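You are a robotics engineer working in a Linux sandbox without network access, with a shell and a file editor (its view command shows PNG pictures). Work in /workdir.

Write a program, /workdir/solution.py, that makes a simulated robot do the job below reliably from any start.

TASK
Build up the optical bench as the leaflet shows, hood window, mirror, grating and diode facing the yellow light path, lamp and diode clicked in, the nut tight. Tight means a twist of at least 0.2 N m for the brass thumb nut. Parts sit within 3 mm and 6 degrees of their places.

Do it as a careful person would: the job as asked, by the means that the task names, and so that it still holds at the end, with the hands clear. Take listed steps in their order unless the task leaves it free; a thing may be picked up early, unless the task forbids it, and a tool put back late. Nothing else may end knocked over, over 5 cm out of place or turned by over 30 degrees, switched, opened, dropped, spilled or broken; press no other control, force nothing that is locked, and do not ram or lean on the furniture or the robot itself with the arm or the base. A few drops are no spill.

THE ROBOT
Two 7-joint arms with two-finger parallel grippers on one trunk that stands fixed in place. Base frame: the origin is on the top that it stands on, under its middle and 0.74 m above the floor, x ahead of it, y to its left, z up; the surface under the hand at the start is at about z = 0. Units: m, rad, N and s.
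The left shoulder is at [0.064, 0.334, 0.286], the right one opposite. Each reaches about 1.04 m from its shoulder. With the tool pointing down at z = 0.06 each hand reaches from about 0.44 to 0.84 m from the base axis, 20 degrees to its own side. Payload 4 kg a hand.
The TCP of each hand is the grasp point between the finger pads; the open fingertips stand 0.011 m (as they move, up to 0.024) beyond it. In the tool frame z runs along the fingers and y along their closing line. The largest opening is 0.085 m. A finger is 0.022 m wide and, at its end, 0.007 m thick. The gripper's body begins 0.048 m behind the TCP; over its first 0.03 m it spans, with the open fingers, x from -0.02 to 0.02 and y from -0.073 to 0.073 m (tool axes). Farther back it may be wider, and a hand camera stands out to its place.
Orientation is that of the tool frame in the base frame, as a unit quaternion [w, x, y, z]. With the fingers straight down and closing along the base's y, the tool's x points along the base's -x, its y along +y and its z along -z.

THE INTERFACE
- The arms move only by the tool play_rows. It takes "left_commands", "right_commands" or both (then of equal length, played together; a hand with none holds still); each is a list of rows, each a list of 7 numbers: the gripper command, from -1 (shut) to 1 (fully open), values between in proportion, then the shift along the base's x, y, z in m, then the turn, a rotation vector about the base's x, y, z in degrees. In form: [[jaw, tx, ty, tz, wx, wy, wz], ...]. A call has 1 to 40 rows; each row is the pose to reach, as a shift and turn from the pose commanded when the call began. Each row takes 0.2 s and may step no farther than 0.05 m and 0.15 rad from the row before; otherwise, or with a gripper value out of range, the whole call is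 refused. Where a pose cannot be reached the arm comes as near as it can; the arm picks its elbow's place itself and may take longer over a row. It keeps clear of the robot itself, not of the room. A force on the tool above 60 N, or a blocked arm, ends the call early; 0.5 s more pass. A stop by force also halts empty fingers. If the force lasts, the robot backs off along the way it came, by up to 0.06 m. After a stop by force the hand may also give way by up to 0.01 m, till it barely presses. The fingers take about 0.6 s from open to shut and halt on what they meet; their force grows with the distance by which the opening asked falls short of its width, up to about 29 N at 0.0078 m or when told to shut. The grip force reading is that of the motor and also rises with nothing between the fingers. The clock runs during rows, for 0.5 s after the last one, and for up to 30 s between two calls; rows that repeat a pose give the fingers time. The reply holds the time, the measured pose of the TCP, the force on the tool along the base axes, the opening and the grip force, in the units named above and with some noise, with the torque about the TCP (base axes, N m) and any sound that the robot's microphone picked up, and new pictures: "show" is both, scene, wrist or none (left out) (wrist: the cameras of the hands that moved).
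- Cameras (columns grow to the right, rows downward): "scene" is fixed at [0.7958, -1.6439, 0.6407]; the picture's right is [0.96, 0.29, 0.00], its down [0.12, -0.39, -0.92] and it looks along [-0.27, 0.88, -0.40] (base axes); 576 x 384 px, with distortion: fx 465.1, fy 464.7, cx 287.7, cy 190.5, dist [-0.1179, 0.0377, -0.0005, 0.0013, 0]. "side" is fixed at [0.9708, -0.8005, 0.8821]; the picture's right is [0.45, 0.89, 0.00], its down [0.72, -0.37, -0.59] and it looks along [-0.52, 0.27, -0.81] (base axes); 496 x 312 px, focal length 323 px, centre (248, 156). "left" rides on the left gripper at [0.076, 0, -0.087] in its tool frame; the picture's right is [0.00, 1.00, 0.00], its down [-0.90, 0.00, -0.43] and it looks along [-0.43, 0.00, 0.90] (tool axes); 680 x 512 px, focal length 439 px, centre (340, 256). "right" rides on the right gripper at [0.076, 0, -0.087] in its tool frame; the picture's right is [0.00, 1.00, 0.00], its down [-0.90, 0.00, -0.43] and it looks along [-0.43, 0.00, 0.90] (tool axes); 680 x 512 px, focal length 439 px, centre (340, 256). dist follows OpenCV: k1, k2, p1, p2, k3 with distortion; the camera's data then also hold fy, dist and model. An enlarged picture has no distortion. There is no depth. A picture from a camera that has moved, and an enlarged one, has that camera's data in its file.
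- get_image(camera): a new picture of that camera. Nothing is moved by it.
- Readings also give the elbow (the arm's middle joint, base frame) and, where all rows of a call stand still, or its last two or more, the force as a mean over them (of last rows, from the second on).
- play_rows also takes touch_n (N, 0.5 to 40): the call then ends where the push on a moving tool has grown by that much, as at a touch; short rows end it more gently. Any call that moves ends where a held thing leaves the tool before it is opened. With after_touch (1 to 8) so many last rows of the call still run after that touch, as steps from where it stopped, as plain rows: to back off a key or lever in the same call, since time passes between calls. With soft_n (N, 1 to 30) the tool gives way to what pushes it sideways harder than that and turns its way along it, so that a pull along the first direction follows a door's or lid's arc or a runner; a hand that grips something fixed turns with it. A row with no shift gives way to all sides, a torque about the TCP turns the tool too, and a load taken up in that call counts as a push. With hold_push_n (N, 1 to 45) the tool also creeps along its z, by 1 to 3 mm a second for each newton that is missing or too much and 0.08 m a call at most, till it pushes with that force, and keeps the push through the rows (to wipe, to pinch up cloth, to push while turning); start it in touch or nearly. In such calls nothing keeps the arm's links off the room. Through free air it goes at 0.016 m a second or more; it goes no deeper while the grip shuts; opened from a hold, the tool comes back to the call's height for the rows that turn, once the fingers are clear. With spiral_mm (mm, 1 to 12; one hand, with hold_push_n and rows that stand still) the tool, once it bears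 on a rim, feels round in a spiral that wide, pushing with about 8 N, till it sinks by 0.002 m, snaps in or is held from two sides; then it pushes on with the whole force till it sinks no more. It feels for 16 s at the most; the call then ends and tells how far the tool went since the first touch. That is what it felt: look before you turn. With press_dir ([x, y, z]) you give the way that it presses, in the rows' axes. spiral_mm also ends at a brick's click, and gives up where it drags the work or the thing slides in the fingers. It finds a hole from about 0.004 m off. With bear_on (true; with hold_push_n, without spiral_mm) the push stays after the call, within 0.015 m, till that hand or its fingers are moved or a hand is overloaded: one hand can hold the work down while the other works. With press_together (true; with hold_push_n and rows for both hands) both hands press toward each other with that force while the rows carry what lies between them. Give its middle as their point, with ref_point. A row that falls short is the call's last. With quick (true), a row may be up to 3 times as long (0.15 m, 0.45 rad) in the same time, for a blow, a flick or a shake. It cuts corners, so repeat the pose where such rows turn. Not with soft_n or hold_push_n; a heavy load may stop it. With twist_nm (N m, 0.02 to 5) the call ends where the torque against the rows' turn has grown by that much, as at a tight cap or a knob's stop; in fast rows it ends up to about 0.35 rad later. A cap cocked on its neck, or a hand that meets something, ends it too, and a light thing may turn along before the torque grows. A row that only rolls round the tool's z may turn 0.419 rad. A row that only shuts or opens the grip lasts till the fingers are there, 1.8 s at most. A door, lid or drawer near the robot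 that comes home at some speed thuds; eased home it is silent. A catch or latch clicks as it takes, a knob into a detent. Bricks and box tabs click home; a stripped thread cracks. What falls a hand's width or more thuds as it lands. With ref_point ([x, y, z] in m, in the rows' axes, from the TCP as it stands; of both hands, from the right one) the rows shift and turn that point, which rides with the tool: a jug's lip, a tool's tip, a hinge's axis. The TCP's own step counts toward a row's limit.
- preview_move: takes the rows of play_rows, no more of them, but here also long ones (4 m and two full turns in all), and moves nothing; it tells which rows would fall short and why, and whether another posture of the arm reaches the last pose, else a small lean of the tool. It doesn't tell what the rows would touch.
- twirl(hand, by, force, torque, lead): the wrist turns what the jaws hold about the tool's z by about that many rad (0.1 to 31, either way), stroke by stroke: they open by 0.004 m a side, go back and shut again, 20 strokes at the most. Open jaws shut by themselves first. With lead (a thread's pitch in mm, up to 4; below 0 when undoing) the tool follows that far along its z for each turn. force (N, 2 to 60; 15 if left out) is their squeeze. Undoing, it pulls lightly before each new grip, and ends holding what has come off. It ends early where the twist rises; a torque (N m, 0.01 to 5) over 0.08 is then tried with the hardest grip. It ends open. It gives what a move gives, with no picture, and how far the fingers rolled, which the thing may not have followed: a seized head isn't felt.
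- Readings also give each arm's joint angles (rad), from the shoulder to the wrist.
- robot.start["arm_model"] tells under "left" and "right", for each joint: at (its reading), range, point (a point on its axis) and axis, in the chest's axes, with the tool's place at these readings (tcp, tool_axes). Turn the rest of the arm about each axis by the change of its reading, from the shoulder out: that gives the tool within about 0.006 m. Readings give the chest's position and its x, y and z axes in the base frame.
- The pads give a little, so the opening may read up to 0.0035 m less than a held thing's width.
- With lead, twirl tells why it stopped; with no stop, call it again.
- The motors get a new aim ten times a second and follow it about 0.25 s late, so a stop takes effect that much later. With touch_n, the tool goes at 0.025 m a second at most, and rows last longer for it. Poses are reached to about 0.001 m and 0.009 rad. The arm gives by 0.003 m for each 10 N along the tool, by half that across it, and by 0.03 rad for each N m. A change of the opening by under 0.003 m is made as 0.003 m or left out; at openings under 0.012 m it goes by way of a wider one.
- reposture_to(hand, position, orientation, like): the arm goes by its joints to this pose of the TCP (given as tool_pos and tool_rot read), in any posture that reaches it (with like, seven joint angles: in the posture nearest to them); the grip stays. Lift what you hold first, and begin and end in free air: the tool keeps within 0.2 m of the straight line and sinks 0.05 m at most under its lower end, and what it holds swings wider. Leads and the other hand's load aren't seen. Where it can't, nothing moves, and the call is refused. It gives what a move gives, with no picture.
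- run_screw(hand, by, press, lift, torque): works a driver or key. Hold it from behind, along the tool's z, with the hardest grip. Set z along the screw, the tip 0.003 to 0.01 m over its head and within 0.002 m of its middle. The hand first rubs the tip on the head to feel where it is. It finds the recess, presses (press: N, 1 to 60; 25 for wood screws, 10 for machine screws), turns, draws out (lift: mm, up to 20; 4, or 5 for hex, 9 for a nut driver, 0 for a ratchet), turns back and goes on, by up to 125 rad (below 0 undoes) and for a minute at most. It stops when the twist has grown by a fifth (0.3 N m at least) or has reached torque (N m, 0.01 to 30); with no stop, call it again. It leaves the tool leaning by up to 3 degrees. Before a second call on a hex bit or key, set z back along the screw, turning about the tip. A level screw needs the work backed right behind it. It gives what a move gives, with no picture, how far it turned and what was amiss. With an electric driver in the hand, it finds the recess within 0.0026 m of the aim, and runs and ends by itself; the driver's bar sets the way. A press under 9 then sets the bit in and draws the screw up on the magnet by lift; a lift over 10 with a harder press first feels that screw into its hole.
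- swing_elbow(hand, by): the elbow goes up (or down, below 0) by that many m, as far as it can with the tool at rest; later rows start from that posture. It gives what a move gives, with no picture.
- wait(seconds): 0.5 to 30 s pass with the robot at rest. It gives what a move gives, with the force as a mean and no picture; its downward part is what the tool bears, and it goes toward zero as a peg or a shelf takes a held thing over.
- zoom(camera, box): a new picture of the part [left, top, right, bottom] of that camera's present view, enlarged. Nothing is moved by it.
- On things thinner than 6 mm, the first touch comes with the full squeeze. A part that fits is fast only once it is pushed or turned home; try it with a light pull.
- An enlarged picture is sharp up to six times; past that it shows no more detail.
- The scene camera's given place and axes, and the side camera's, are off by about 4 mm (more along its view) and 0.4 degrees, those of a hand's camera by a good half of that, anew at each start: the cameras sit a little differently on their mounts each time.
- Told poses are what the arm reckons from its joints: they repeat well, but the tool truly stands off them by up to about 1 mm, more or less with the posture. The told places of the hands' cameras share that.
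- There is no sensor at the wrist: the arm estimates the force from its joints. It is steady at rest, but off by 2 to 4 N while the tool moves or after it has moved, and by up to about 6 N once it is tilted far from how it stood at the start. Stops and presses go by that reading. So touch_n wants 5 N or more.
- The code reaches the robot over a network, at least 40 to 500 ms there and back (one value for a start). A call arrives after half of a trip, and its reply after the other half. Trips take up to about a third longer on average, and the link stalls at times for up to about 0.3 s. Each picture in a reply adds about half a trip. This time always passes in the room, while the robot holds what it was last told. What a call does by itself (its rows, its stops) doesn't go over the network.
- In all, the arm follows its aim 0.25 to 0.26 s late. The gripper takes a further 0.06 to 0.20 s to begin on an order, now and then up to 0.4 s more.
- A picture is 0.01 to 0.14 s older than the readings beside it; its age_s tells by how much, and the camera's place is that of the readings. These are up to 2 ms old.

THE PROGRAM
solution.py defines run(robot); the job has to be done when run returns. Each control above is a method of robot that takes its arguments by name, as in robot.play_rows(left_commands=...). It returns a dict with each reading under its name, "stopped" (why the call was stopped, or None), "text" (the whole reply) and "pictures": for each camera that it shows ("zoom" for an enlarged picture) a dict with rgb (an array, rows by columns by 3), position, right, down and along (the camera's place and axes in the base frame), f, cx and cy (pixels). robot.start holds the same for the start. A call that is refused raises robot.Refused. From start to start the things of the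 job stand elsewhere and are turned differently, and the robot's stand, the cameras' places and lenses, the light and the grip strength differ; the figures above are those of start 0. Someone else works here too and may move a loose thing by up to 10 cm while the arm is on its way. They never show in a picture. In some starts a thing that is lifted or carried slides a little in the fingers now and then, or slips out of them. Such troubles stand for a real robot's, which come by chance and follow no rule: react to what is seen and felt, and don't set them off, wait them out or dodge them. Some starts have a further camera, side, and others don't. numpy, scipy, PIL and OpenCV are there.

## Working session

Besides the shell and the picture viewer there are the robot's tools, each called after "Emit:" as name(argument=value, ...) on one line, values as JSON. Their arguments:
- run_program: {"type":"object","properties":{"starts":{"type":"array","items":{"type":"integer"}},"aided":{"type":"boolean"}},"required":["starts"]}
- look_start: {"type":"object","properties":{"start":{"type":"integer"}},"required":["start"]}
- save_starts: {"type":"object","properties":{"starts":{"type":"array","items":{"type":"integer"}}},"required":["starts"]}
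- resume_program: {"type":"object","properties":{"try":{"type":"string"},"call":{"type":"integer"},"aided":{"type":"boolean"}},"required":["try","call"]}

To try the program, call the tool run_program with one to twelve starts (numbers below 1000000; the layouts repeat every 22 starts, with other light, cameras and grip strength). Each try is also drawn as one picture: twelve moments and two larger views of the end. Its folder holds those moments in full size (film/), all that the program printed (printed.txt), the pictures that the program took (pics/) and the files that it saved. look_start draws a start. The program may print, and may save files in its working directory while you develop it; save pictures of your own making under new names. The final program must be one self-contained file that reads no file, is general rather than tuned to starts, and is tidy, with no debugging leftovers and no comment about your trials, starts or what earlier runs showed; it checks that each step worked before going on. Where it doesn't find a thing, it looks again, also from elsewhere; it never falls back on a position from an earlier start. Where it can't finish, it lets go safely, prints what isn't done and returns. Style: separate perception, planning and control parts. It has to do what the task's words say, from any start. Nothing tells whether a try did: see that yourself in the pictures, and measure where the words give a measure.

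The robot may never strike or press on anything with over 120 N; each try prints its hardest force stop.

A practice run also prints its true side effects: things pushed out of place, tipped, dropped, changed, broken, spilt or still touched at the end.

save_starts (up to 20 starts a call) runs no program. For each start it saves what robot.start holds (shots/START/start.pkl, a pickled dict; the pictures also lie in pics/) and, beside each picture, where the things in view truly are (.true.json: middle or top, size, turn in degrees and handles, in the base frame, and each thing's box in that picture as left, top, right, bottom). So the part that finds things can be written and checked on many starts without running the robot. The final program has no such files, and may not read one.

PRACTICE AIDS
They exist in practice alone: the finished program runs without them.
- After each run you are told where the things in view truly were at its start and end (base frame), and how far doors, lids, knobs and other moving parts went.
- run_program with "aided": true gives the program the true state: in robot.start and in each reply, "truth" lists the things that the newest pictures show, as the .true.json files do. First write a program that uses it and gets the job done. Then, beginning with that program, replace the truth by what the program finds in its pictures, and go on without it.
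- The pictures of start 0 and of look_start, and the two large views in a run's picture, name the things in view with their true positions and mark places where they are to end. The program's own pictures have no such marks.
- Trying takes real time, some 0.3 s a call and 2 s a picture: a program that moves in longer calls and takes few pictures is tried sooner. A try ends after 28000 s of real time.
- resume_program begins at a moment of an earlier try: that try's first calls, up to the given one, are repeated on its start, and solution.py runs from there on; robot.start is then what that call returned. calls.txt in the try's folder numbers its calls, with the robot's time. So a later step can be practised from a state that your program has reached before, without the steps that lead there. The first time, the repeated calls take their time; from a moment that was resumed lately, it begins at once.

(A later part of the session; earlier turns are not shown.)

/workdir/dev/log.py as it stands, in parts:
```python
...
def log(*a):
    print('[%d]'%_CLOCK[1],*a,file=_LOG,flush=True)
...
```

Emit:
run_program(starts=[22,23,24,25,26,27,28,29])

```text
start 22: the program ran to its end; ended at 1033 s after 293 calls; force stops 0; side effects: none; picture: runs/016_start22/film.png
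truly, at the start (base frame, m): optical bench middle [0.436, -0.565, 0.031], turned -131.0 degrees; red lens holder middle [0.202, -0.372, 0.02], turned 30.0 degrees; brass slit plate middle [0.358, -0.349, 0.028], turned 37.0 degrees; blue mirror holder middle [0.639, -0.631, 0.028], turned -122.0 degrees; green grating holder middle [0.655, -0.697, 0.028], turned -136.0 degrees; flow cell middle [0.741, -0.692, 0.025], turned 47.0 degrees; lamp hood middle [0.289, -0.245, 0.041], turned 131.0 degrees; diode board middle [0.601, -0.595, 0.01], turned 131.0 degrees; deuterium lamp middle [0.369, -0.425, 0.012], turned -26.0 degrees; brass thumb nut middle [0.599, -0.729, 0.009], turned 22.0 degrees; scrap tray middle [0.395, -0.143, 0.011], turned -45.0 degrees; optics leaflet middle [0.662, -0.315, 0.133], turned -43.0 degrees; pump leaflet middle [0.422, 0.21, 0.133], turned -45.0 degrees; mirror caddy middle [0.667, -0.684, 0.009], turned -32.0 degrees; lamp caddy middle [0.306, -0.332, 0.009], turned -53.0 degrees
truly, at the end (base frame, m): optical bench middle [0.435, -0.564, 0.031], turned -131.0 degrees; red lens holder middle [0.478, -0.564, 0.035], turned -131.0 degrees; brass slit plate middle [0.447, -0.599, 0.035], turned 49.0 degrees; blue mirror holder middle [0.408, -0.642, 0.035], turned 94.0 degrees; green grating holder middle [0.363, -0.604, 0.035], turned 4.0 degrees; flow cell middle [0.406, -0.546, 0.032], turned -131.0 degrees; lamp hood middle [0.512, -0.525, 0.048], turned -132.0 degrees; diode board middle [0.454, -0.496, 0.037], turned -131.0 degrees; deuterium lamp middle [0.513, -0.523, 0.044], turned 8.0 degrees; brass thumb nut middle [0.393, -0.536, 0.056], turned 134.0 degrees; optics leaflet middle [0.662, -0.315, 0.133], turned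 -43.0 degrees; lamp caddy middle [0.306, -0.332, 0.009], turned -53.0 degrees
The bench is built up.
sim 1032s real 1814s cpu 99s 357MB

start 23: the program ran to its end; ended at 1216 s after 410 calls; force stops 0; side effects: none; picture: runs/016_start23/film.png
truly, at the start (base frame, m): optical bench middle [0.454, -0.655, 0.031], turned -49.0 degrees; red lens holder middle [0.273, -0.363, 0.02], turned 96.0 degrees; brass slit plate middle [0.421, -0.428, 0.028], turned 45.0 degrees; blue mirror holder middle [0.591, -0.715, 0.008], turned 150.0 degrees; green grating holder middle [0.7, -0.636, 0.02], turned -165.0 degrees; flow cell middle [0.756, -0.869, 0.017], turned 136.0 degrees; lamp hood middle [0.317, -0.254, 0.021], turned -152.0 degrees; diode board middle [0.68, -0.713, 0.016], turned -121.0 degrees; deuterium lamp middle [0.424, -0.359, 0.012], turned -162.0 degrees; brass thumb nut middle [0.69, -0.796, 0.016], turned -136.0 degrees; pump leaflet middle [0.493, 0.139, 0.133], turned -45.0 degrees; scrap tray middle [0.465, -0.214, 0.011], turned -45.0 degrees; wash housing middle [0.267, 0.1, 0.015], turned -45.0 degrees; steel head block middle [0.231, 0.064, 0.023], turned -45.0 degrees
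truly, at the end (base frame, m): optical bench middle [0.454, -0.655, 0.031], turned -49.0 degrees; red lens holder middle [0.459, -0.613, 0.035], turned 131.0 degrees; brass slit plate middle [0.49, -0.648, 0.035], turned -49.0 degrees; blue mirror holder middle [0.528, -0.692, 0.035], turned 176.0 degrees; green grating holder middle [0.482, -0.732, 0.035], turned 86.0 degrees; flow cell middle [0.432, -0.682, 0.032], turned -49.0 degrees; lamp hood middle [0.426, -0.575, 0.048], turned -49.0 degrees; diode board middle [0.389, -0.627, 0.037], turned -49.0 degrees; deuterium lamp middle [0.424, -0.572, 0.044], turned -135.0 degrees; brass thumb nut middle [0.42, -0.693, 0.056], turned 102.0 degrees
Trying again: the diode is not where it should be.
The bench is built up.
sim 1216s real 2091s cpu 129s 356MB

start 24: the program ran to its end; ended at 1964 s after 667 calls; force stops 0; side effects: none; picture: runs/016_start24/film.png
truly, at the start (base frame, m): optical bench middle [0.492, -0.586, 0.031], turned 62.0 degrees; red lens holder middle [0.327, -0.469, 0.028], turned -92.0 degrees; brass slit plate middle [0.406, -0.423, 0.028], turned 51.0 degrees; blue mirror holder middle [0.74, -0.675, 0.02], turned -107.0 degrees; green grating holder middle [0.651, -0.681, 0.024], turned 47.0 degrees; flow cell middle [0.821, -0.798, 0.022], turned -158.0 degrees; lamp hood middle [0.198, -0.316, 0.021], turned -36.0 degrees; diode board middle [0.615, -0.774, 0.011], turned -151.0 degrees; deuterium lamp middle [0.417, -0.369, 0.013], turned -147.0 degrees; brass thumb nut middle [0.757, -0.851, 0.011], turned -10.0 degrees; scrap tray middle [0.465, -0.214, 0.011], turned -45.0 degrees; pump leaflet middle [0.493, 0.139, 0.133], turned -45.0 degrees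; wash housing middle [0.267, 0.1, 0.015], turned -45.0 degrees; optics leaflet middle [0.734, -0.405, 0.133], turned -37.0 degrees; steel head block middle [0.231, 0.064, 0.023], turned -45.0 degrees; clamp bar middle [0.197, 0.03, 0.013], turned -45.0 degrees
truly, at the end (base frame, m): optical bench middle [0.556, -0.607, 0.031], turned 71.0 degrees; red lens holder middle [0.517, -0.623, 0.035], turned 71.0 degrees; brass slit plate middle [0.534, -0.58, 0.039], turned 71.0 degrees; blue mirror holder middle [0.501, -0.485, 0.008], turned 123.0 degrees; green grating holder middle [0.565, -0.554, 0.025], turned -159.0 degrees; flow cell middle [0.59, -0.612, 0.032], turned 71.0 degrees; lamp hood middle [0.5, -0.671, 0.048], turned 67.0 degrees; diode board middle [0.564, -0.677, 0.037], turned 70.0 degrees; deuterium lamp middle [0.499, -0.674, 0.044], turned -117.0 degrees; brass thumb nut middle [0.605, -0.617, 0.056], turned -97.0 degrees; mirror caddy middle [0.713, -0.765, 0.009], turned -45.0 degrees; manifold lid middle [0.918, -0.652, 0.028], turned -135.0 degrees; optics leaflet middle [0.734, -0.405, 0.133], turned -37.0 degrees; tube rack middle [0.992, -0.846, 0.038], turned -45.0 degrees
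Trying again: the cell can't be gripped.
Trying again: the fingers did not get hold of the cell.
Trying again: the fingers did not get hold of the cell.
Trying again: the fingers did not get hold of the cell.
Trying again: the fingers did not get hold of the cell.
Trying again: the fingers did not get hold of the cell.
Trying again: the nut is not tight yet.
Trying again: the nut has left the hand.
Trying again: the nut is not where it was.
Trying again: the fingers did not get hold of the nut.
Trying again: the nut is not where it was.
Trying again: the fingers did not get hold of the nut.
Trying again: the nut is not where it was.
Trying again: a move fell short: stopped (right hand): the held thing left the tool; the commanded pose is now the measured one.
Trying again: the nut is nowhere to be seen.
Not done: nut
sim 1964s real 2985s cpu 292s 383MB

start 25: the program ran to its end; ended at 1027 s after 378 calls; force stops 0; side effects: none; picture: runs/016_start25/film.png
truly, at the start (base frame, m): optical bench middle [0.455, -0.546, 0.031], turned -40.0 degrees; red lens holder middle [0.385, -0.337, 0.02], turned 27.0 degrees; brass slit plate middle [0.321, -0.373, 0.028], turned 31.0 degrees; blue mirror holder middle [0.636, -0.571, 0.02], turned 133.0 degrees; green grating holder middle [0.639, -0.713, 0.028], turned -133.0 degrees; flow cell middle [0.689, -0.678, 0.025], turned -47.0 degrees; lamp hood middle [0.292, -0.27, 0.041], turned -51.0 degrees; diode board middle [0.537, -0.724, 0.006], turned -172.0 degrees; deuterium lamp middle [0.339, -0.309, 0.016], turned 38.0 degrees; brass thumb nut middle [0.786, -0.688, 0.008], turned -153.0 degrees; scrap tray middle [0.395, -0.143, 0.011], turned -45.0 degrees; optics leaflet middle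 [0.652, -0.35, 0.133], turned -49.0 degrees; pump leaflet middle [0.422, 0.21, 0.133], turned -45.0 degrees; lamp caddy middle [0.27, -0.351, 0.009], turned -59.0 degrees; mirror caddy middle [0.658, -0.696, 0.009], turned -47.0 degrees
truly, at the end (base frame, m): 
Trying again: the nut is not where it should be.
Trying again: the nut can't be gripped.
Trying again: the nut can't be gripped.
Trying again: the nut can't be gripped.
Trying again: the nut can't be gripped.
Trying again: the nut can't be gripped.
Trying again: the nut can't be gripped.
Trying again: the nut can't be gripped.
Trying again: the nut can't be gripped.
Trying again: the nut can't be gripped.
Trying again: the nut can't be gripped.
Trying again: the nut can't be gripped.
Trying again: the nut can't be gripped.
Not done: nut
sim 1027s real 1715s cpu 244s 379MB

start 26: the program ran to its end; ended at 1062 s after 349 calls; force stops 0; side effects: none; picture: runs/016_start26/film.png
truly, at the start (base frame, m): optical bench middle [0.437, -0.55, 0.031], turned 43.0 degrees; red lens holder middle [0.323, -0.413, 0.028], turned 61.0 degrees; brass slit plate middle [0.338, -0.385, 0.028], turned 55.0 degrees; blue mirror holder middle [0.74, -0.738, 0.02], turned 99.0 degrees; green grating holder middle [0.523, -0.684, 0.028], turned 133.0 degrees; flow cell middle [0.626, -0.7, 0.025], turned -36.0 degrees; lamp hood middle [0.342, -0.223, 0.033], turned 59.0 degrees; diode board middle [0.667, -0.737, 0.014], turned -93.0 degrees; deuterium lamp middle [0.205, -0.364, 0.021], turned -18.0 degrees; brass thumb nut middle [0.631, -0.565, 0.008], turned -149.0 degrees; mirror caddy middle [0.599, -0.723, 0.009], turned -36.0 degrees; pump leaflet middle [0.422, 0.21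, 0.133], turned -45.0 degrees; scrap tray middle [0.399, -0.139, 0.011], turned -43.0 degrees; optics leaflet middle [0.655, -0.326, 0.133], turned -46.0 degrees; lamp caddy middle [0.283, -0.385, 0.009], turned -35.0 degrees; manifold lid middle [0.847, -0.581, 0.028], turned -135.0 degrees
truly, at the end (base frame, m): optical bench middle [0.437, -0.55, 0.031], turned 43.0 degrees; red lens holder middle [0.396, -0.546, 0.035], turned 43.0 degrees; brass slit plate middle [0.429, -0.514, 0.035], turned 42.0 degrees; blue mirror holder middle [0.473, -0.475, 0.035], turned -92.0 degrees; green grating holder middle [0.514, -0.519, 0.035], turned 178.0 degrees; flow cell middle [0.465, -0.571, 0.032], turned 43.0 degrees; lamp hood middle [0.359, -0.581, 0.048], turned 39.0 degrees; diode board middle [0.411, -0.616, 0.037], turned 43.0 degrees; deuterium lamp middle [0.356, -0.582, 0.044], turned 72.0 degrees; brass thumb nut middle [0.476, -0.583, 0.056], turned -94.0 degrees; mirror caddy middle [0.599, -0.723, 0.009], turned -36.0 degrees
Trying again: a move fell short: stopped (right hand): the held thing left the tool; the commanded pose is now the measured one.
The bench is built up.
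sim 1062s real 1859s cpu 125s 351MB

start 27: the program ran to its end; ended at 1019 s after 368 calls; force stops 0; side effects: none; picture: runs/016_start27/film.png
truly, at the start (base frame, m): optical bench middle [0.42, -0.566, 0.031], turned -35.0 degrees; red lens holder middle [0.378, -0.298, 0.007], turned -33.0 degrees; brass slit plate middle [0.333, -0.334, 0.028], turned 53.0 degrees; blue mirror holder middle [0.609, -0.583, 0.024], turned -105.0 degrees; green grating holder middle [0.562, -0.755, 0.01], turned 30.0 degrees; flow cell middle [0.751, -0.683, 0.022], turned 18.0 degrees; lamp hood middle [0.168, -0.489, 0.033], turned -31.0 degrees; diode board middle [0.682, -0.611, 0.009], turned 84.0 degrees; deuterium lamp middle [0.188, -0.311, 0.021], turned 48.0 degrees; brass thumb nut middle [0.643, -0.81, 0.008], turned -105.0 degrees; optics leaflet middle [0.658, -0.326, 0.133], turned -54.0 degrees; mirror caddy middle [0.642, -0.694, 0.009], turned -45.0 degrees; scrap tray middle [0.395, -0.143, 0.011], turned -45.0 degrees; lamp caddy middle [0.278, -0.332, 0.009], turned -37.0 degrees; pump leaflet middle [0.422, 0.21, 0.133], turned -45.0 degrees; steel head block middle [0.16, 0.134, 0.023], turned -45.0 degrees
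truly, at the end (base frame, m): optical bench middle [0.419, -0.567, 0.031], turned -35.0 degrees; red lens holder middle [0.414, -0.524, 0.035], turned 146.0 degrees; brass slit plate middle [0.452, -0.55, 0.035], turned -35.0 degrees; blue mirror holder middle [0.5, -0.585, 0.035], turned -170.0 degrees; green grating holder middle [0.466, -0.635, 0.035], turned 100.0 degrees; flow cell middle [0.405, -0.598, 0.032], turned -34.0 degrees; lamp hood middle [0.373, -0.496, 0.048], turned -35.0 degrees; diode board middle [0.35, -0.555, 0.037], turned -35.0 degrees; deuterium lamp middle [0.37, -0.494, 0.044], turned -109.0 degrees; brass thumb nut middle [0.396, -0.611, 0.056], turned 176.0 degrees; optics leaflet middle [0.658, -0.326, 0.133], turned -54.0 degrees; lamp caddy middle [0.278, -0.332, 0.009], turned -37.0 degrees
The bench is built up.
sim 1019s real 1908s cpu 153s 348MB

start 28: the program ran to its end; ended at 1116 s after 403 calls; force stops 0; side effects: none; picture: runs/016_start28/film.png
truly, at the start (base frame, m): optical bench middle [0.476, -0.534, 0.031], turned 29.0 degrees; red lens holder middle [0.259, -0.431, 0.02], turned -162.0 degrees; brass slit plate middle [0.35, -0.357, 0.028], turned 45.0 degrees; blue mirror holder middle [0.667, -0.61, 0.028], turned -25.0 degrees; green grating holder middle [0.61, -0.562, 0.01], turned 118.0 degrees; flow cell middle [0.672, -0.66, 0.025], turned -53.0 degrees; lamp hood middle [0.425, -0.361, 0.033], turned -149.0 degrees; diode board middle [0.727, -0.672, 0.012], turned 21.0 degrees; deuterium lamp middle [0.34, -0.274, 0.017], turned 39.0 degrees; brass thumb nut middle [0.551, -0.679, 0.011], turned -116.0 degrees; scrap tray middle [0.395, -0.143, 0.011], turned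 -45.0 degrees; pump leaflet middle [0.422, 0.21, 0.133], turned -45.0 degrees; mirror caddy middle [0.64, -0.675, 0.009], turned -53.0 degrees; steel head block middle [0.16, 0.134, 0.023], turned -45.0 degrees; wash housing middle [0.197, 0.171, 0.015], turned -45.0 degrees; optics leaflet middle [0.648, -0.352, 0.133], turned -46.0 degrees
truly, at the end (base frame, m): optical bench middle [0.476, -0.534, 0.031], turned 29.0 degrees; red lens holder middle [0.436, -0.52, 0.035], turned -151.0 degrees; brass slit plate middle [0.477, -0.497, 0.035], turned 29.0 degrees; blue mirror holder middle [0.529, -0.469, 0.035], turned -106.0 degrees; green grating holder middle [0.557, -0.522, 0.035], turned 164.0 degrees; flow cell middle [0.498, -0.561, 0.032], turned 29.0 degrees; lamp hood middle [0.392, -0.545, 0.048], turned 30.0 degrees; diode board middle [0.435, -0.591, 0.037], turned 28.0 degrees; deuterium lamp middle [0.389, -0.546, 0.044], turned -95.0 degrees; brass thumb nut middle [0.506, -0.575, 0.056], turned 59.0 degrees; mirror caddy middle [0.639, -0.677, 0.009], turned -54.0 degrees; optics leaflet middle [0.648, -0.352, 0.133], turned -46.0 degrees
The bench is built up.
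sim 1116s real 1917s cpu 143s 391MB

start 29: the program ran to its end; ended at 1992 s after 792 calls; force stops 0; side effects: none; picture: runs/016_start29/film.png
truly, at the start (base frame, m): optical bench middle [0.477, -0.624, 0.031], turned -49.0 degrees; red lens holder middle [0.246, -0.36, 0.007], turned -160.0 degrees; brass slit plate middle [0.397, -0.451, 0.028], turned 45.0 degrees; blue mirror holder middle [0.597, -0.736, 0.02], turned -162.0 degrees; green grating holder middle [0.67, -0.672, 0.02], turned -51.0 degrees; flow cell middle [0.824, -0.792, 0.017], turned 2.0 degrees; lamp hood middle [0.371, -0.289, 0.021], turned -44.0 degrees; diode board middle [0.691, -0.845, 0.016], turned -124.0 degrees; deuterium lamp middle [0.412, -0.422, 0.021], turned 133.0 degrees; brass thumb nut middle [0.725, -0.767, 0.012], turned -3.0 degrees; pump leaflet middle [0.493, 0.139, 0.133], turned -45.0 degrees; lamp caddy middle [0.343, -0.442, 0.009], turned -45.0 degrees; scrap tray middle [0.465, -0.214, 0.011], turned -45.0 degrees; wash housing middle [0.267, 0.1, 0.015], turned -45.0 degrees; steel head block middle [0.231, 0.064, 0.023], turned -45.0 degrees; optics leaflet middle [0.737, -0.393, 0.133], turned -44.0 degrees
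truly, at the end (base frame, m): optical bench middle [0.456, -0.634, 0.031], turned -50.0 degrees; red lens holder middle [0.462, -0.592, 0.035], turned 131.0 degrees; brass slit plate middle [0.492, -0.627, 0.035], turned 130.0 degrees; blue mirror holder middle [0.525, -0.673, 0.035], turned 175.0 degrees; green grating holder middle [0.484, -0.712, 0.035], turned 86.0 degrees; flow cell middle [0.435, -0.66, 0.032], turned -50.0 degrees; lamp hood middle [0.429, -0.554, 0.048], turned -55.0 degrees; diode board middle [0.392, -0.605, 0.037], turned -51.0 degrees; deuterium lamp middle [0.427, -0.551, 0.044], turned -150.0 degrees; brass thumb nut middle [0.422, -0.671, 0.056], turned 5.0 degrees; optics leaflet middle [0.737, -0.393, 0.133], turned -44.0 degrees; scrap tray middle [0.465, -0.214, 0.011], turned -45.0 degrees
Trying again: a move fell short: stopped (right hand): the held thing left the tool; the commanded pose is now the measured one.
Trying again: a move fell short: stopped (right hand): the held thing left the tool; the commanded pose is now the measured one.
Trying again: the slit is not where it should be.
Trying again: the slit does not sit right.
Trying again: the cell is not where it was.
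Trying again: a move fell short: None.
Trying again: the cell has left the hand.
Trying again: a move fell short: None.
Trying again: the cell has left the hand.
Trying again: the nut is not tight yet.
Trying again: a move fell short: stopped (right hand): the held thing left the tool; the commanded pose is now the measured one.
Trying again: the nut is nowhere to be seen.
Trying again: the nut is nowhere to be seen.
Trying again: the nut is nowhere to be seen.
Trying again: the nut is nowhere to be seen.
Trying again: the nut is nowhere to be seen.
Trying again: the nut is nowhere to be seen.
Trying again: the nut is nowhere to be seen.
Trying again: the nut is nowhere to be seen.
Trying again: the nut is nowhere to be seen.
Trying again: the nut is nowhere to be seen.
Trying again: the nut is nowhere to be seen.
Not done: nut
sim 1992s real 3083s cpu 248s 408MB
```

```bash
cd /workdir; cut -c1-220 runs/016_start22/log.txt | grep -v "^\[[0-9]*\]   grip" | head -190
```

```text
[26] find lens (array([ 203. , -372.4,   20. ]), array([-0.,  0.,  1.])) 1.2s
[26] find mirror (array([ 639. , -631.3,   28. ]), array([ 0., -0.,  1.])) 1.3s
[26] find grating (array([ 655.3, -697.2,   28. ]), array([ 0., -0.,  1.])) 1.3s
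[26] find diode (array([ 601.3, -595.8,    9.3]), array([ 0.99, -0.07,  0.09])) 1.2s
[26] find slit (array([ 358.9, -349.1,   27.4]), array([ 0.01, -0.01,  1.  ])) 1.5s
[26] find nut (array([ 598.9, -729.5,    8.2]), array([-0.08, -0.14,  0.99])) 1.1s
[26] find hood (array([ 289., -245.,   41.]), array([-0., -0.,  1.])) 2.3s
[26] find cell (array([ 741.3, -692.4,   25. ]), array([ 0., -0.,  1.])) 1.2s
[26] find lamp (array([ 369.5, -424.5,   13. ]), array([ 1., -0.,  0.])) 1.3s
[26] == complete lamp t56
[26] grasp lamp w26 sp9 cost 5.0 tilt 30/60 0.0s
[28]   go q [ 0.21  0.61 -0.01  2.01  0.55  0.92  0.53] room 0.49 off 0.8 t85
[29]  follow lamp True m0.76 [ 0.1  0.9 -0.1] 3.9deg low 0.3 
[29] grasp lamp w26 sp9 cost 4.5 tilt 34/60 0.2s
[31]   move touch=10 off [-0.2 -0.8  0.2] F [0.4 0.  1.1] w34.8 
[32]   move touch=8 off [-0.2  0.7 -0.3] F [ 0.3 -1.5  1. ] w34.8 
[35]  held lamp m0.82 [0.4 0.1 0.6] rot [-0. -0. -0.]
[35] place lamp ('seat', 'tilt 60') 0.0s
[39]   go q [-0.96  1.07 -0.04  1.44 -0.87  1.39  2.56] room 0.39 off 1.0 t113
[40]  held lamp m0.87 [-0.4  0.2  0.1] rot [ 0. -0. -0.]
[40]  bench True s0.74 [0.2 0.4 0. ] -0.06deg z-0.2
[41]   move touch=10 off [ 0.5 -0.6  0.6] F [-0.9 -0.3  1.7] w25.5 
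[42]  held lamp m0.87 [ 0.1 -0.1  0. ] rot [ 0. -0. -0.]
[42]  bench True s0.72 [-0.1  0.1  0.1] 0.01deg z-0.2
[44]   move touch=8 off [-0.1 -0.3  2. ] F [-3.8 -2.   5.8] w25.5 
[45]   press 12 off [-0.1  0.   3.3] F [-3.4 -1.4 11.4] clicks 0
[46]   press 20 off [0.  0.  3.3] F [-3.7 -1.6 11.6] clicks 0
[47]   TEXT right joints allow a turn about the tool's z of: [5.76, -1.745] | heard: snap
[47]   press 30 off [ 0.1 -0.4  2.3] F [-5.  -1.2 10.3] clicks 1
[50]  bench True s0.79 [ 0.  -0.3  0. ] 0.03deg z-0.1
[50] == complete hood t133
[50] grasp hood w45 sp9 cost 1.7 tilt 15/15 0.1s
[53]   go q [ 0.22  0.35 -0.    2.14 -0.1   0.91 -0.22] room 0.36 off 1.2 t146
[54]  follow hood True m0.94 [-0.1 -0.2 -0. ] 1.7deg low 7.9 
[54] grasp hood w45 sp9 cost 0.9 tilt 15/15 0.2s
[56]   move touch=10 off [ 0.4 -0.1  0.1] F [0.3 0.9 0.8] w54.3 
[57]   move touch=8 off [-0.1 -0.1 -0.2] F [ 0.6 -0.1 -0.5] w54.3 
[60]  held hood m0.86 [0.1 0.2 0.5] rot [ 0.  0. -0.]
[60] place hood ('seat', 'tilt 15') 0.0s
[61]   go q [-0.27  0.55 -0.03  1.7   0.35  0.84  1.66] room 0.69 off 0.7 t166
[62]  held hood m0.62 [-0.1 -0.1 -0.3] rot [0. 0. 0.]
[62]  bench True s0.81 [ 0.1 -0.2  0.1] -0.01deg z-0.1
[63]   move touch=10 off [-0.6 -0.4 -0.3] F [ 1.9 -1.4  0.3] w44.5 
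[64]  held hood m0.62 [-0.   0.5 -0.1] rot [-0. -0. -0.]
[64]  bench True s0.81 [ 0.2 -0.1 -0.1] 0.02deg z-0.2
[66]   move touch=8 off [1.2 0.7 1.3] F [0.2 0.  5.1] w44.5 
[69]  bench True s0.80 [-0.3  0.2  0. ] -0.04deg z-0.2
[69] == inspect hood t184
[77]  bench True s0.81 [-0.3 -0.1 -0.2] 0.07deg z-0.4
[77]  review hood m0.99 [-1.  -0.5 -0.4] 1.8deg misfit [-0.2 -0.  -0.1] 1.9
[77] == complete lens t202
[77] grasp lens w30 sp9 cost 2.3 tilt 30/30 0.3s
[79]   go q [ 0.17  0.5  -0.01  2.25  0.23  0.91  0.16] room 0.25 off 1.0 t214
[80]  follow lens True m1.70 [ 0.4  0.4 -0.1] 0.8deg low -0.2 
[80] grasp lens w30 sp9 cost 1.5 tilt 29/30 0.2s
[82]   move touch=10 off [-0.   0.  -0.1] F [1.1 1.1 1. ] w39.3 
[83]   move touch=8 off [-0.1  0.3  0.1] F [1.7 1.  1.3] w39.3 
[86]  held lens m1.62 [0.2 0.1 0.4] rot [-0.  0.  0.]
[86] place lens ('seat', 'tilt 30') 0.0s
[89]   go q [-0.84  0.74  0.04  1.75 -0.73  0.89 -0.88] room 0.73 off 0.8 t235
[90]  held lens m1.45 [-0.1  0.1 -0. ] rot [-0. -0. -0.]
[90]  bench True s0.74 [-0.1 -0.  -0.2] -0.02deg z-0.5
[91]   move touch=10 off [ 0.1 -0.1 -0.5] F [-1.1 -1.1  1.4] w29.9 
[92]  held lens m1.37 [-0.3  0.2 -0.5] rot [-0.  0. -0.]
[92]  bench True s0.73 [0.1 0.2 0.1] 0.01deg z-0.4
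[94]   move touch=8 off [-0.5 -0.3  1.9] F [-3.  -2.7  4.1] w29.9 
[97]  bench True s0.81 [-0.  -0.1  0.2] 0.03deg z-0.2
[97]  follow lens True m1.47 [-0.1 -0.  -0.1] 0.5deg low 15.6 misfit [ 0.6 -0.3  0.9] 0.6
[97] == complete slit t247
[97] grasp slit w32 sp9 cost 1.5 tilt 7/8 0.1s
[101]   go q [0.04 0.37 0.   2.15 0.12 0.72 0.51] room 0.35 off 0.8 t258
[102]  follow slit True m1.42 [0.1 0.4 0.6] 1.0deg low 8.0 
[102] grasp slit w32 sp9 cost 0.7 tilt 0/0 0.2s
[104]   move touch=10 off [-0.7 -0.1 -0.2] F [ 0.6 -0.8  2.1] w40.8 
[105]   move touch=8 off [ 0.5  0.2 -0.3] F [-0.9 -0.1  1.7] w40.8 
[108]  held slit m1.59 [-0.2  0.1 -0.7] rot [-0.  0.  0.]
[108] place slit ('seat', 'tilt 0') 0.0s
[110]   go q [-0.62  0.66 -0.02  1.73  0.01  0.76  1.45] room 0.61 off 0.7 t276
[111]  held slit m1.41 [-0.   0.2  0. ] rot [ 0. -0. -0.]
[111]  bench True s0.77 [ 0.3 -0.2  0.1] -0.08deg z-0.2
[112]   move touch=10 off [ 0.2  0.  -0.2] F [-0.4 -1.   1.2] w32.0 
[113]  held slit m1.40 [-0.1 -0.4 -0.2] rot [0. 0. 0.]
[113]  bench True s0.71 [-0.2  0.2  0.1] 0.04deg z-0.1
[115]   move touch=8 off [0.3 0.3 1.7] F [-1.   0.   5.2] w32.0 
[118]  bench True s0.80 [ 0.2 -0.1 -0.2] -0.00deg z-0.3
[118]  follow slit True m1.17 [-0.2 -0.2  0. ] 0.3deg low 15.3 misfit [-0.   0.1  0.7] 0.4
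[118] == complete mirror t287
[118] grasp mirror w34 sp9 cost 1.1 tilt 0/0 0.0s
[121]   go q [-0.49  0.99 -0.02  0.87  0.02  1.28  1.47] room 0.57 off 0.8 t295
[122]  follow mirror True m1.06 [ 1.6  1.2 -0. ] 5.5deg low 7.1 
[122] grasp mirror w34 sp9 cost 0.5 tilt 5/0 0.2s
[124]   move touch=10 off [-0.2 -0.1 -0.3] F [ 1.  -0.3  1.1] w43.2 
[125]   move touch=8 off [ 0.3 -0.2  0.3] F [ 0.7 -0.8  2.3] w43.2 
[128]  held mirror m1.27 [-0.1  0.2 -0. ] rot [-0.  0.  0.]
[128] place mirror ('seat', 'tilt 0') 0.0s
[130]   go q [-0.71  0.65  0.04  1.74 -0.04  0.75 -0.74] room 0.60 off 1.5 t317
[131]  held mirror m1.29 [-0.4  0.3 -1.5] rot [ 1.3 -4.4  0.7]
[131]  bench True s0.79 [-0.4 -0.3 -0.1] 0.04deg z-0.4
[132]   move touch=10 off [0.2 0.4 0.5] F [0.7 0.1 0.3] w34.1 
[133]  held mirror m1.21 [-0. -0.  0.] rot [-0.  0.  0.]
[133]  bench True s0.66 [0.2 0.  0.1] -0.11deg z-0.3
[135]   move touch=8 off [-0.1 -1.2  3.3] F [ 1.  -0.1  3.3] w34.1 the force on the tool changed 
[138]  bench True s0.78 [-0.2 -0.   0.1] 0.07deg z-0.2
[138]  follow mirror True m1.06 [ 0.7 -0.2 -0. ] 3.0deg low 16.7 misfit [-1.4 -0.4  2.3] 2.8
[138] == inspect mirror t329
[145]  bench True s0.81 [ 0.2  0.  -0. ] -0.01deg z-0.2
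[145]  review mirror m1.07 [-0.5  1.6 -2.7] 2.6deg misfit [ 0.2  0.  -0.4] 1.1
[145] == complete grating t339
[145] grasp grating w34 sp9 cost 1.2 tilt 7/8 0.1s
[147]   go q [-0.62  1.12  0.01  0.6  -0.14  1.4  -1.72] room 0.30 off 1.1 t349
[148]  follow grating True m1.46 [-0.3  0.1  0. ] 0.3deg low 8.0 
[148] grasp grating w34 sp9 cost 0.5 tilt 7/8 0.2s
[150]   move touch=10 off [-0.6 -0.2 -0.9] F [-0.4 -0.5  1.6] w43.2 
[151]   move touch=8 off [ 0.7 -0.4  0.4] F [-0.2 -0.7  1.5] w43.2 
[154]  held grating m1.27 [0.3 0.5 1.9] rot [-0.  0.  0.]
[154] place grating ('seat', 'tilt 8') 0.0s
[156]   go q [-0.67  0.61 -0.01  1.85  0.13  0.78  0.63] room 0.63 off 0.6 t372
[157]  held grating m1.29 [-0.  -0.7 -0.2] rot [ 0. -0. -0.]
[157]  bench True s0.68 [ 0.2  0.1 -0.3] -0.01deg z-0.5
[158]   move touch=10 off [-0.   0.4  0.2] F [-0.9 -0.7  0.6] w34.1 
[159]  held grating m1.27 [ 0.   0.1 -0. ] rot [-0. -0. -0.]
[159]  bench True s0.65 [-0.1  0.   0.1] -0.02deg z-0.4
[161]   move touch=8 off [ 0.2 -0.5  0.3] F [-2.8 -1.2  1.2] w34.1 
[164]  bench True s0.70 [ 0.1  0.  -0.2] 0.07deg z-0.6
[164]  follow grating True m1.34 [ 0.1  0.  -0. ] 0.4deg low 13.7 misfit [ 0.2 -0.4 -0.7] 0.1
[164] == complete diode t383
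[164] grasp diode w14 sp9 cost 8.9 tilt 43/52 0.2s
[164] == inspect diode t383
[171]  review diode m1.42 [ 0.2 -0.  -0.3] 1.5deg 
[171] grasp diode w14 sp9 cost 8.9 tilt 34/52 0.3s
[173]   go q [-0.76  1.23  0.01  0.6  -0.48  1.68 -0.78] room 0.30 off 0.8 t414
[174]  follow diode True m1.35 [-0.2  0.2  0.1] 0.7deg low -0.4 
[174] grasp diode w14 sp9 cost 8.2 tilt 34/52 0.3s
[176]   move touch=10 off [-0.3 -0.2 -0.9] F [-0.9 -1.6  1. ] w23.1 
[177]   move touch=8 off [ 0.5 -0.4  0.5] F [-0.8 -0.7  2.6] w23.1 
[180]  held diode m0.81 [0.1 0.2 0.2] rot [-0.  0. -0.]
[180] place diode ('rest [0. 0. 1.] at [ 518.3 -684.1    0. ]', 'tilt 52') 0.1s
[183]   go q [-1.17  0.98 -0.03  1.65 -1.22  0.97  2.52] room 0.44 off 0.5 t440
[184]  held diode m1.00 [-0.4  0.2  0. ] rot [ 0. -0.  0.]
[186]   move touch=6 off [ 0.3 -0.8  0.5] F [ 0.2 -0.5  1.1] w14.0 
[188] grasp diode w2 sp9 cost 2.0 tilt 0/0 0.1s
[191]   go q [-0.64  0.79  0.04  1.25 -0.02  1.1  -0.5 ] room 0.89 off 1.3 t461
[192]  follow diode True m1.03 [-0.8  0.   0.1] 0.2deg low -0.0 
[192] grasp diode w2 sp9 cost 1.3 tilt 0/0 0.2s
[194]   move touch=10 off [ 0.3  0.1 -1.3] F [-0.9 -0.1  1.6] w10.9 
[195]   move touch=8 off [-0.1  0.3  0.3] F [ 0.4 -0.2  2.1] w10.9 
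[198]  held diode m0.84 [0.1 0.2 0.4] rot [ 0.  0. -0.]
[198] place diode ('seat', 'tilt 0') 0.0s
[200]   go q [-0.4   0.55 -0.    1.87  0.    0.72 -0.33] room 0.57 off 0.6 t478
[201]  held diode m0.77 [-0.1 -0.1 -1. ] rot [-0.  0. -0.]
[201]  bench True s0.80 [ 0.  -0.   0.2] 0.02deg z-0.4
[202]   move touch=10 off [ 0.2 -0.3  0.5] F [ 0.9 -1.6  1.5] w2.3 
[203]  held diode m0.69 [ 0.   0.1 -0. ] rot [0. 0. 0.]
[203]  bench True s0.79 [-0.1 -0.1 -0.1] -0.01deg z-0.5
[205]   move touch=8 off [0.4 0.1 1.3] F [-0.7  0.1  4.2] w2.3 
[206]   press 12 off [ 0.4 -0.2  2.7] F [-2.3  0.5  9.7] clicks 1
[207]   TEXT right joints allow a turn about the tool's z of: [3.84, -4.363] | heard: snap
[207]   press 20 off [-0.2 -0.2  1.6] F [-1.  -1.3  6.5] clicks 2
[210]  bench True s0.79 [0.2 0.1 0.1] -0.06deg z-0.4
[210] == complete cell t495
[210] grasp cell w53 sp14 cost 7.8 tilt 30/30 0.9s
[210] == inspect cell t495
[217]  review cell m1.14 [ 0.2 -0.2  0. ] 0.1deg 
[217] grasp cell w30 sp14 cost 6.1 tilt 30/30 0.5s
[220]   go q [-0.7   0.87 -0.42  1.39  0.77  0.5   2.48] room 0.35 off 0.8 t521
[221]  follow cell True m1.01 [-0.1  0.2  0. ] 0.0deg low 8.0 
[221] grasp cell w30 sp14 cost 5.5 tilt 30/30 0.5s
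[223]   move touch=10 off [ 0.  -0.6  0. ] F [ 0.5 -0.9  1.2] w43.7 
[224]   move touch=8 off [ 0.2  0.4 -0. ] F [0.1 0.4 1.8] w43.7 
[227]  held cell m1.09 [ 0.1 -0.3 -0.2] rot [1.9 1.  1. ]
[227] place cell ('seat', 'tilt 31') 0.0s
[229]   go q [-0.59  0.88  0.01  1.24 -0.04  1.56 -0.09] room 0.43 off 1.3 t545
[230]  held cell m1.05 [-0.1 -0.5 -0.1] rot [0. 0. 0.]
[230]  bench True s0.79 [-0.5 -0.  -0.1] 0.03deg z-0.5
[231]   move touch=10 off [ 1.  -0.1  0.2] F [ 0.  -0.6 -2.6] w29.9 
[232]  held cell m1.01 [0.  0.5 0.1] rot [-0.  0. -0.]
[232]  bench True s0.77 [ 0.1 -0.1 -0. ] -0.04deg z-0.5
[234]   move touch=8 off [-0.4 -0.5 47.6] F [-0.4  0.1 -2.1] w29.9 the force on the tool changed 
[236]  held cell m1.00 [-0.6  0.1  0.3] rot [-0.5 -2.5 -0.2]
[236]  bench True s0.78 [-0.1  0.1 -0.1] -0.00deg z-0.6
[237]   move touch=10 off [-0.5  0.4 -0.6] F [-0.3 -1.  -3.6] w29.9 
[238]  held cell m1.08 [-0.2 -0.2 -0.2] rot [-0. -0. -0.]
[238]  bench True s0.79 [ 0.   0.1 -0. ] 0.02deg z-0.6
[240]   move touch=8 off [ 1.6 -0.6  2.3] F [ 2.9 -3.   2.9] w29.9 
[243]  bench True s0.75 [-0.1  0.   0.2] -0.02deg z-0.4
[243]  follow cell True m0.97 [ 0.1 -0.1 -0.1] 0.5deg low 15.8 misfit [-0.4  1.6  1.3] 0.5
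[243] == complete nut t570
[243] grasp nut w25 sp9 cost 2.6 tilt 6/15 0.1s
[245]   go q [-0.59  1.    0.01  0.92  0.1   1.17 -1.46] room 0.62 off 0.7 t578
[246]  follow nut True m1.54 [-0.   0.5  0. ] 5.4deg low -1.0 
```

View /workdir/runs/016_start22/film.png

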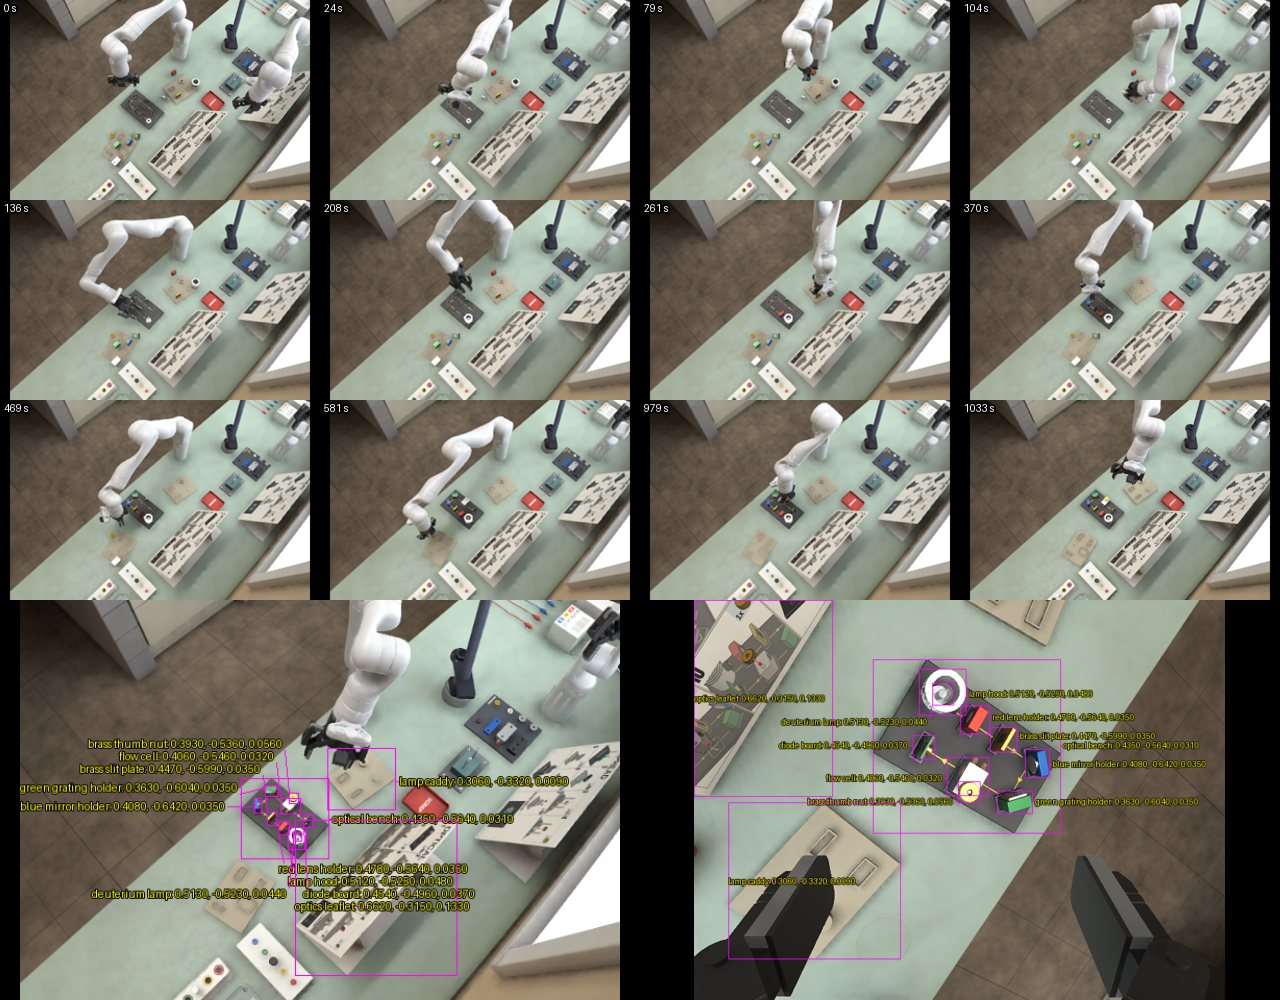

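```bash
cd /workdir; cat > dev/lg.sh <<'EOF'
#!/bin/bash
# usage: lg.sh run from to
awk -v a=$2 -v b=$3 '{n=substr($1,2)+0} n>=a && n<=b' /workdir/runs/$1/log.txt | sed -e "s/right joints allow a turn about the tool's z of: \[[^]]*\]//; s/left joints allow a turn about the tool's z of: \[[^]]*\]//; s/array(//g" | grep -v "touch=10 off \[ *-\?[01]\.[0-9]* \+-\?[01]\.[0-9]* \+-\?[01]\.[0-9]* *\]" | cut -c1-${4:-190}
EOF
chmod +x dev/lg.sh; dev/lg.sh 016_start22 246 400; echo; dev/lg.sh 016_start24 0 1000 | grep -n "==\|PRINT\|TEXT" | cut -d: -f2- | head -80
```

```text
[246]  follow nut True m1.54 [-0.   0.5  0. ] 5.4deg low -1.0 
[246] grasp nut w25 sp9 cost 1.9 tilt 0/15 0.1s
[249]   move touch=8 off [ 0.5 -0.   0.3] F [ 0.3 -0.2  1.9] w34.3 
[250]   grip 0.0 -> 26.0 F [ 0.4 -0.2  2.1]
[252]  held nut m1.29 [0.  0.3 0.3] rot [ 0. -0.  0.]
[252] place nut ('seat', 'tilt 15') 0.0s
[254]   go q [-0.74  0.42 -0.02  2.12 -0.47  0.51  1.45] room 0.36 off 1.1 t604
[255]  held nut m1.37 [ 0.2 -0.6 -2. ] rot [ 0.  0. -0.]
[255]  bench True s0.70 [ 0.5 -0.   0.2] -0.00deg z-0.2
[257]  held nut m1.31 [-0.5  0.3  2.4] rot [-0.  0.  0.]
[257]  bench True s0.77 [ 0.2 -0.1 -0.2] 0.01deg z-0.4
[259]  held nut m1.32 [-0.  -0.1  0. ] rot [-0. -0.  0.]
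[259]  bench True s0.75 [-0.   0.1  0. ] -0.02deg z-0.4
[261]   move touch=8 off [-0.5 -0.3  5.5] F [-0.3 -0.2  2.6] w25.5 the force on the tool changed 
[262]   grip 34.1 -> 34.8 F [-0.9  0.   2.3]
[264]  bench True s0.76 [-0.2 -0.1  0.1] -0.02deg z-0.3
[264]  follow nut True m1.35 [0.  0.3 0. ] 1.5deg low 53.0 misfit [ 0.3 -0.4  4.5] 1.7
[264] == tighten t618
[265]   go q [-0.54  0.4   0.02  1.92 -0.01  0.83  0.82] room 0.58 off 0.7 t621
[266]  bench True s0.74 [ 0.1 -0.3  0. ] 0.03deg z-0.3
[266]  follow nut True m1.40 [-0.1  0.1  0. ] 1.8deg low 53.1 misfit [ 0.3 -0.5  4.6] 1.4
[269]   move touch=8 off [-0.1 -0.2  0.1] F [ 0.  -0.2  2.5] w34.8 
[270]   TEXT fingers rolled: 17.279 | strokes: 6
[271]   TEXT fingers rolled: 15.533 | strokes: 6
[272]   TEXT fingers rolled: 9.547 | strokes: 9
[273]   TEXT fingers rolled: 8.116 | strokes: 11
[274]   TEXT fingers rolled: 3.822 | strokes: 7 | stopped: it turns too hard, or the strokes slip, at about 0.42 N m
[275]   TEXT fingers rolled: 0.593 | strokes: 1
[276]   TEXT fingers rolled: 0.593 | strokes: 1
[277]   TEXT fingers rolled: 0.314 | strokes: 2 | stopped: the twist at the wrist rose to the torque asked for
[278]   grip 39.3 -> 39.3 F [ 0.4 -0.1 -1.2]
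[279] == inspect nut t1003
[280]   grip 85.2 -> 85.3 F [ 2.2 -1.2 -0.7]
[286]  bench True s0.75 [-1.5  0.5  0.2] 0.15deg z-0.0
[286]  review nut m1.34 [ 0.6 -0.  -5. ] 0.7deg misfit [-0.  -0.  -0.5] 1.2
[286] == audit t1015
[292]  bench True s0.70 [ 0.2  0.2 -0.4] -0.01deg z-0.4
[292]  follow hood True m0.81 [0.1 0.1 0.3] 0.7deg low 14.5 misfit [-0.4 -0.   0.1] 2.0
[292]  follow lens True m1.14 [ 1.   0.5 -0.9] 1.0deg low 14.4 misfit [-0.4  0.1 -0. ] 0.6
[292]  follow slit True m1.04 [-0.1 -0.6 -0.9] 0.3deg low 14.3 misfit [ 0.5  0.3 -0.2] 0.6
[292]  follow mirror True m0.95 [0.7 0.1 0.2] 1.4deg low 14.2 misfit [ 0.2 -0.7 -0.2] 1.0
[292]  follow grating True m1.07 [0.6 0.  0.5] 1.3deg low 13.9 misfit [ 0.8 -0.4 -0.2] 1.3
[293] PRINT The bench is built up.

[1]   TEXT left hand out of reach, approached as far as the arm can: row 5 (row 5: joint 6 at its end (1 is at the shoulder); short by 0.017 m and 0.0 rad) | 
[28] == complete lamp t64
[28] == inspect lamp t64
[69]   TEXT  | heard: snap
[72] == complete hood t195
[72] == inspect hood t195
[118] == inspect hood t310
[125] == complete lens t325
[144] == complete slit t371
[164] == complete mirror t407
[183] == complete grating t456
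[203] == complete diode t502
[203] == inspect diode t502
[248] == push_home diode t628
[260] == push_home diode t653
[273] == push_home diode t684
[282]   TEXT  | heard: snap
[285] == complete cell t718
[285] == inspect cell t718
[293] == make_room cell t743
[310] == inspect cell t790
[317] == make_room cell t809
[317] PRINT Trying again: the cell can't be gripped.
[317] == inspect cell t809
[335] == inspect cell t878
[342] PRINT Trying again: the fingers did not get hold of the cell.
[342] == inspect cell t891
[358] == inspect cell t949
[365] PRINT Trying again: the fingers did not get hold of the cell.
[365] == inspect cell t967
[381] == inspect cell t1026
[388] PRINT Trying again: the fingers did not get hold of the cell.
[388] == inspect cell t1040
[404] == inspect cell t1089
[411] PRINT Trying again: the fingers did not get hold of the cell.
[411] == inspect cell t1102
[426] == inspect cell t1147
[433] PRINT Trying again: the fingers did not get hold of the cell.
[433] == inspect cell t1161
[475] == complete nut t1285
[495] == tighten t1333
[501]   TEXT fingers rolled: 17.628 | strokes: 6
[502]   TEXT fingers rolled: 15.533 | strokes: 6
[503]   TEXT fingers rolled: 6.737 | strokes: 10 | stopped: it turns too hard, or the strokes slip, at about 0.49 N m
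[504]   TEXT fingers rolled: 0.593 | strokes: 2
[505]   TEXT fingers rolled: 0.175 | strokes: 2 | stopped: the twist at the wrist rose to the torque asked for
[507] == inspect nut t1592
[514] PRINT Trying again: the nut is not tight yet.
[523]   TEXT  | stopped in row 7 (right hand): the held thing left the tool; the commanded pose is now the measured one
[523] PRINT Trying again: the nut has left the hand.
[523] == search nut t1627
[533] PRINT Trying again: the nut is not where it was.
[533] == search nut t1650
[540] == inspect nut t1661
[555] == inspect nut t1700
[562] PRINT Trying again: the fingers did not get hold of the nut.
[562] == inspect nut t1710
[580] PRINT Trying again: the nut is not where it was.
[580] == search nut t1756
[587] == inspect nut t1771
[602] == inspect nut t1811
[609] PRINT Trying again: the fingers did not get hold of the nut.
[609] == inspect nut t1823
[621] PRINT Trying again: the nut is not where it was.
[621] == search nut t1850
[638]   TEXT stopped (right hand): the held thing left the tool; the commanded pose is now the measured one
[638] PRINT Trying again: a move fell short: stopped (right hand): the held thing left the tool; the commanded pose is now the measured one.
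[638] == search nut t1891
[645] == resurvey t1904
[666] PRINT Trying again: the nut is nowhere to be seen.
[667] PRINT Not done: nut
```

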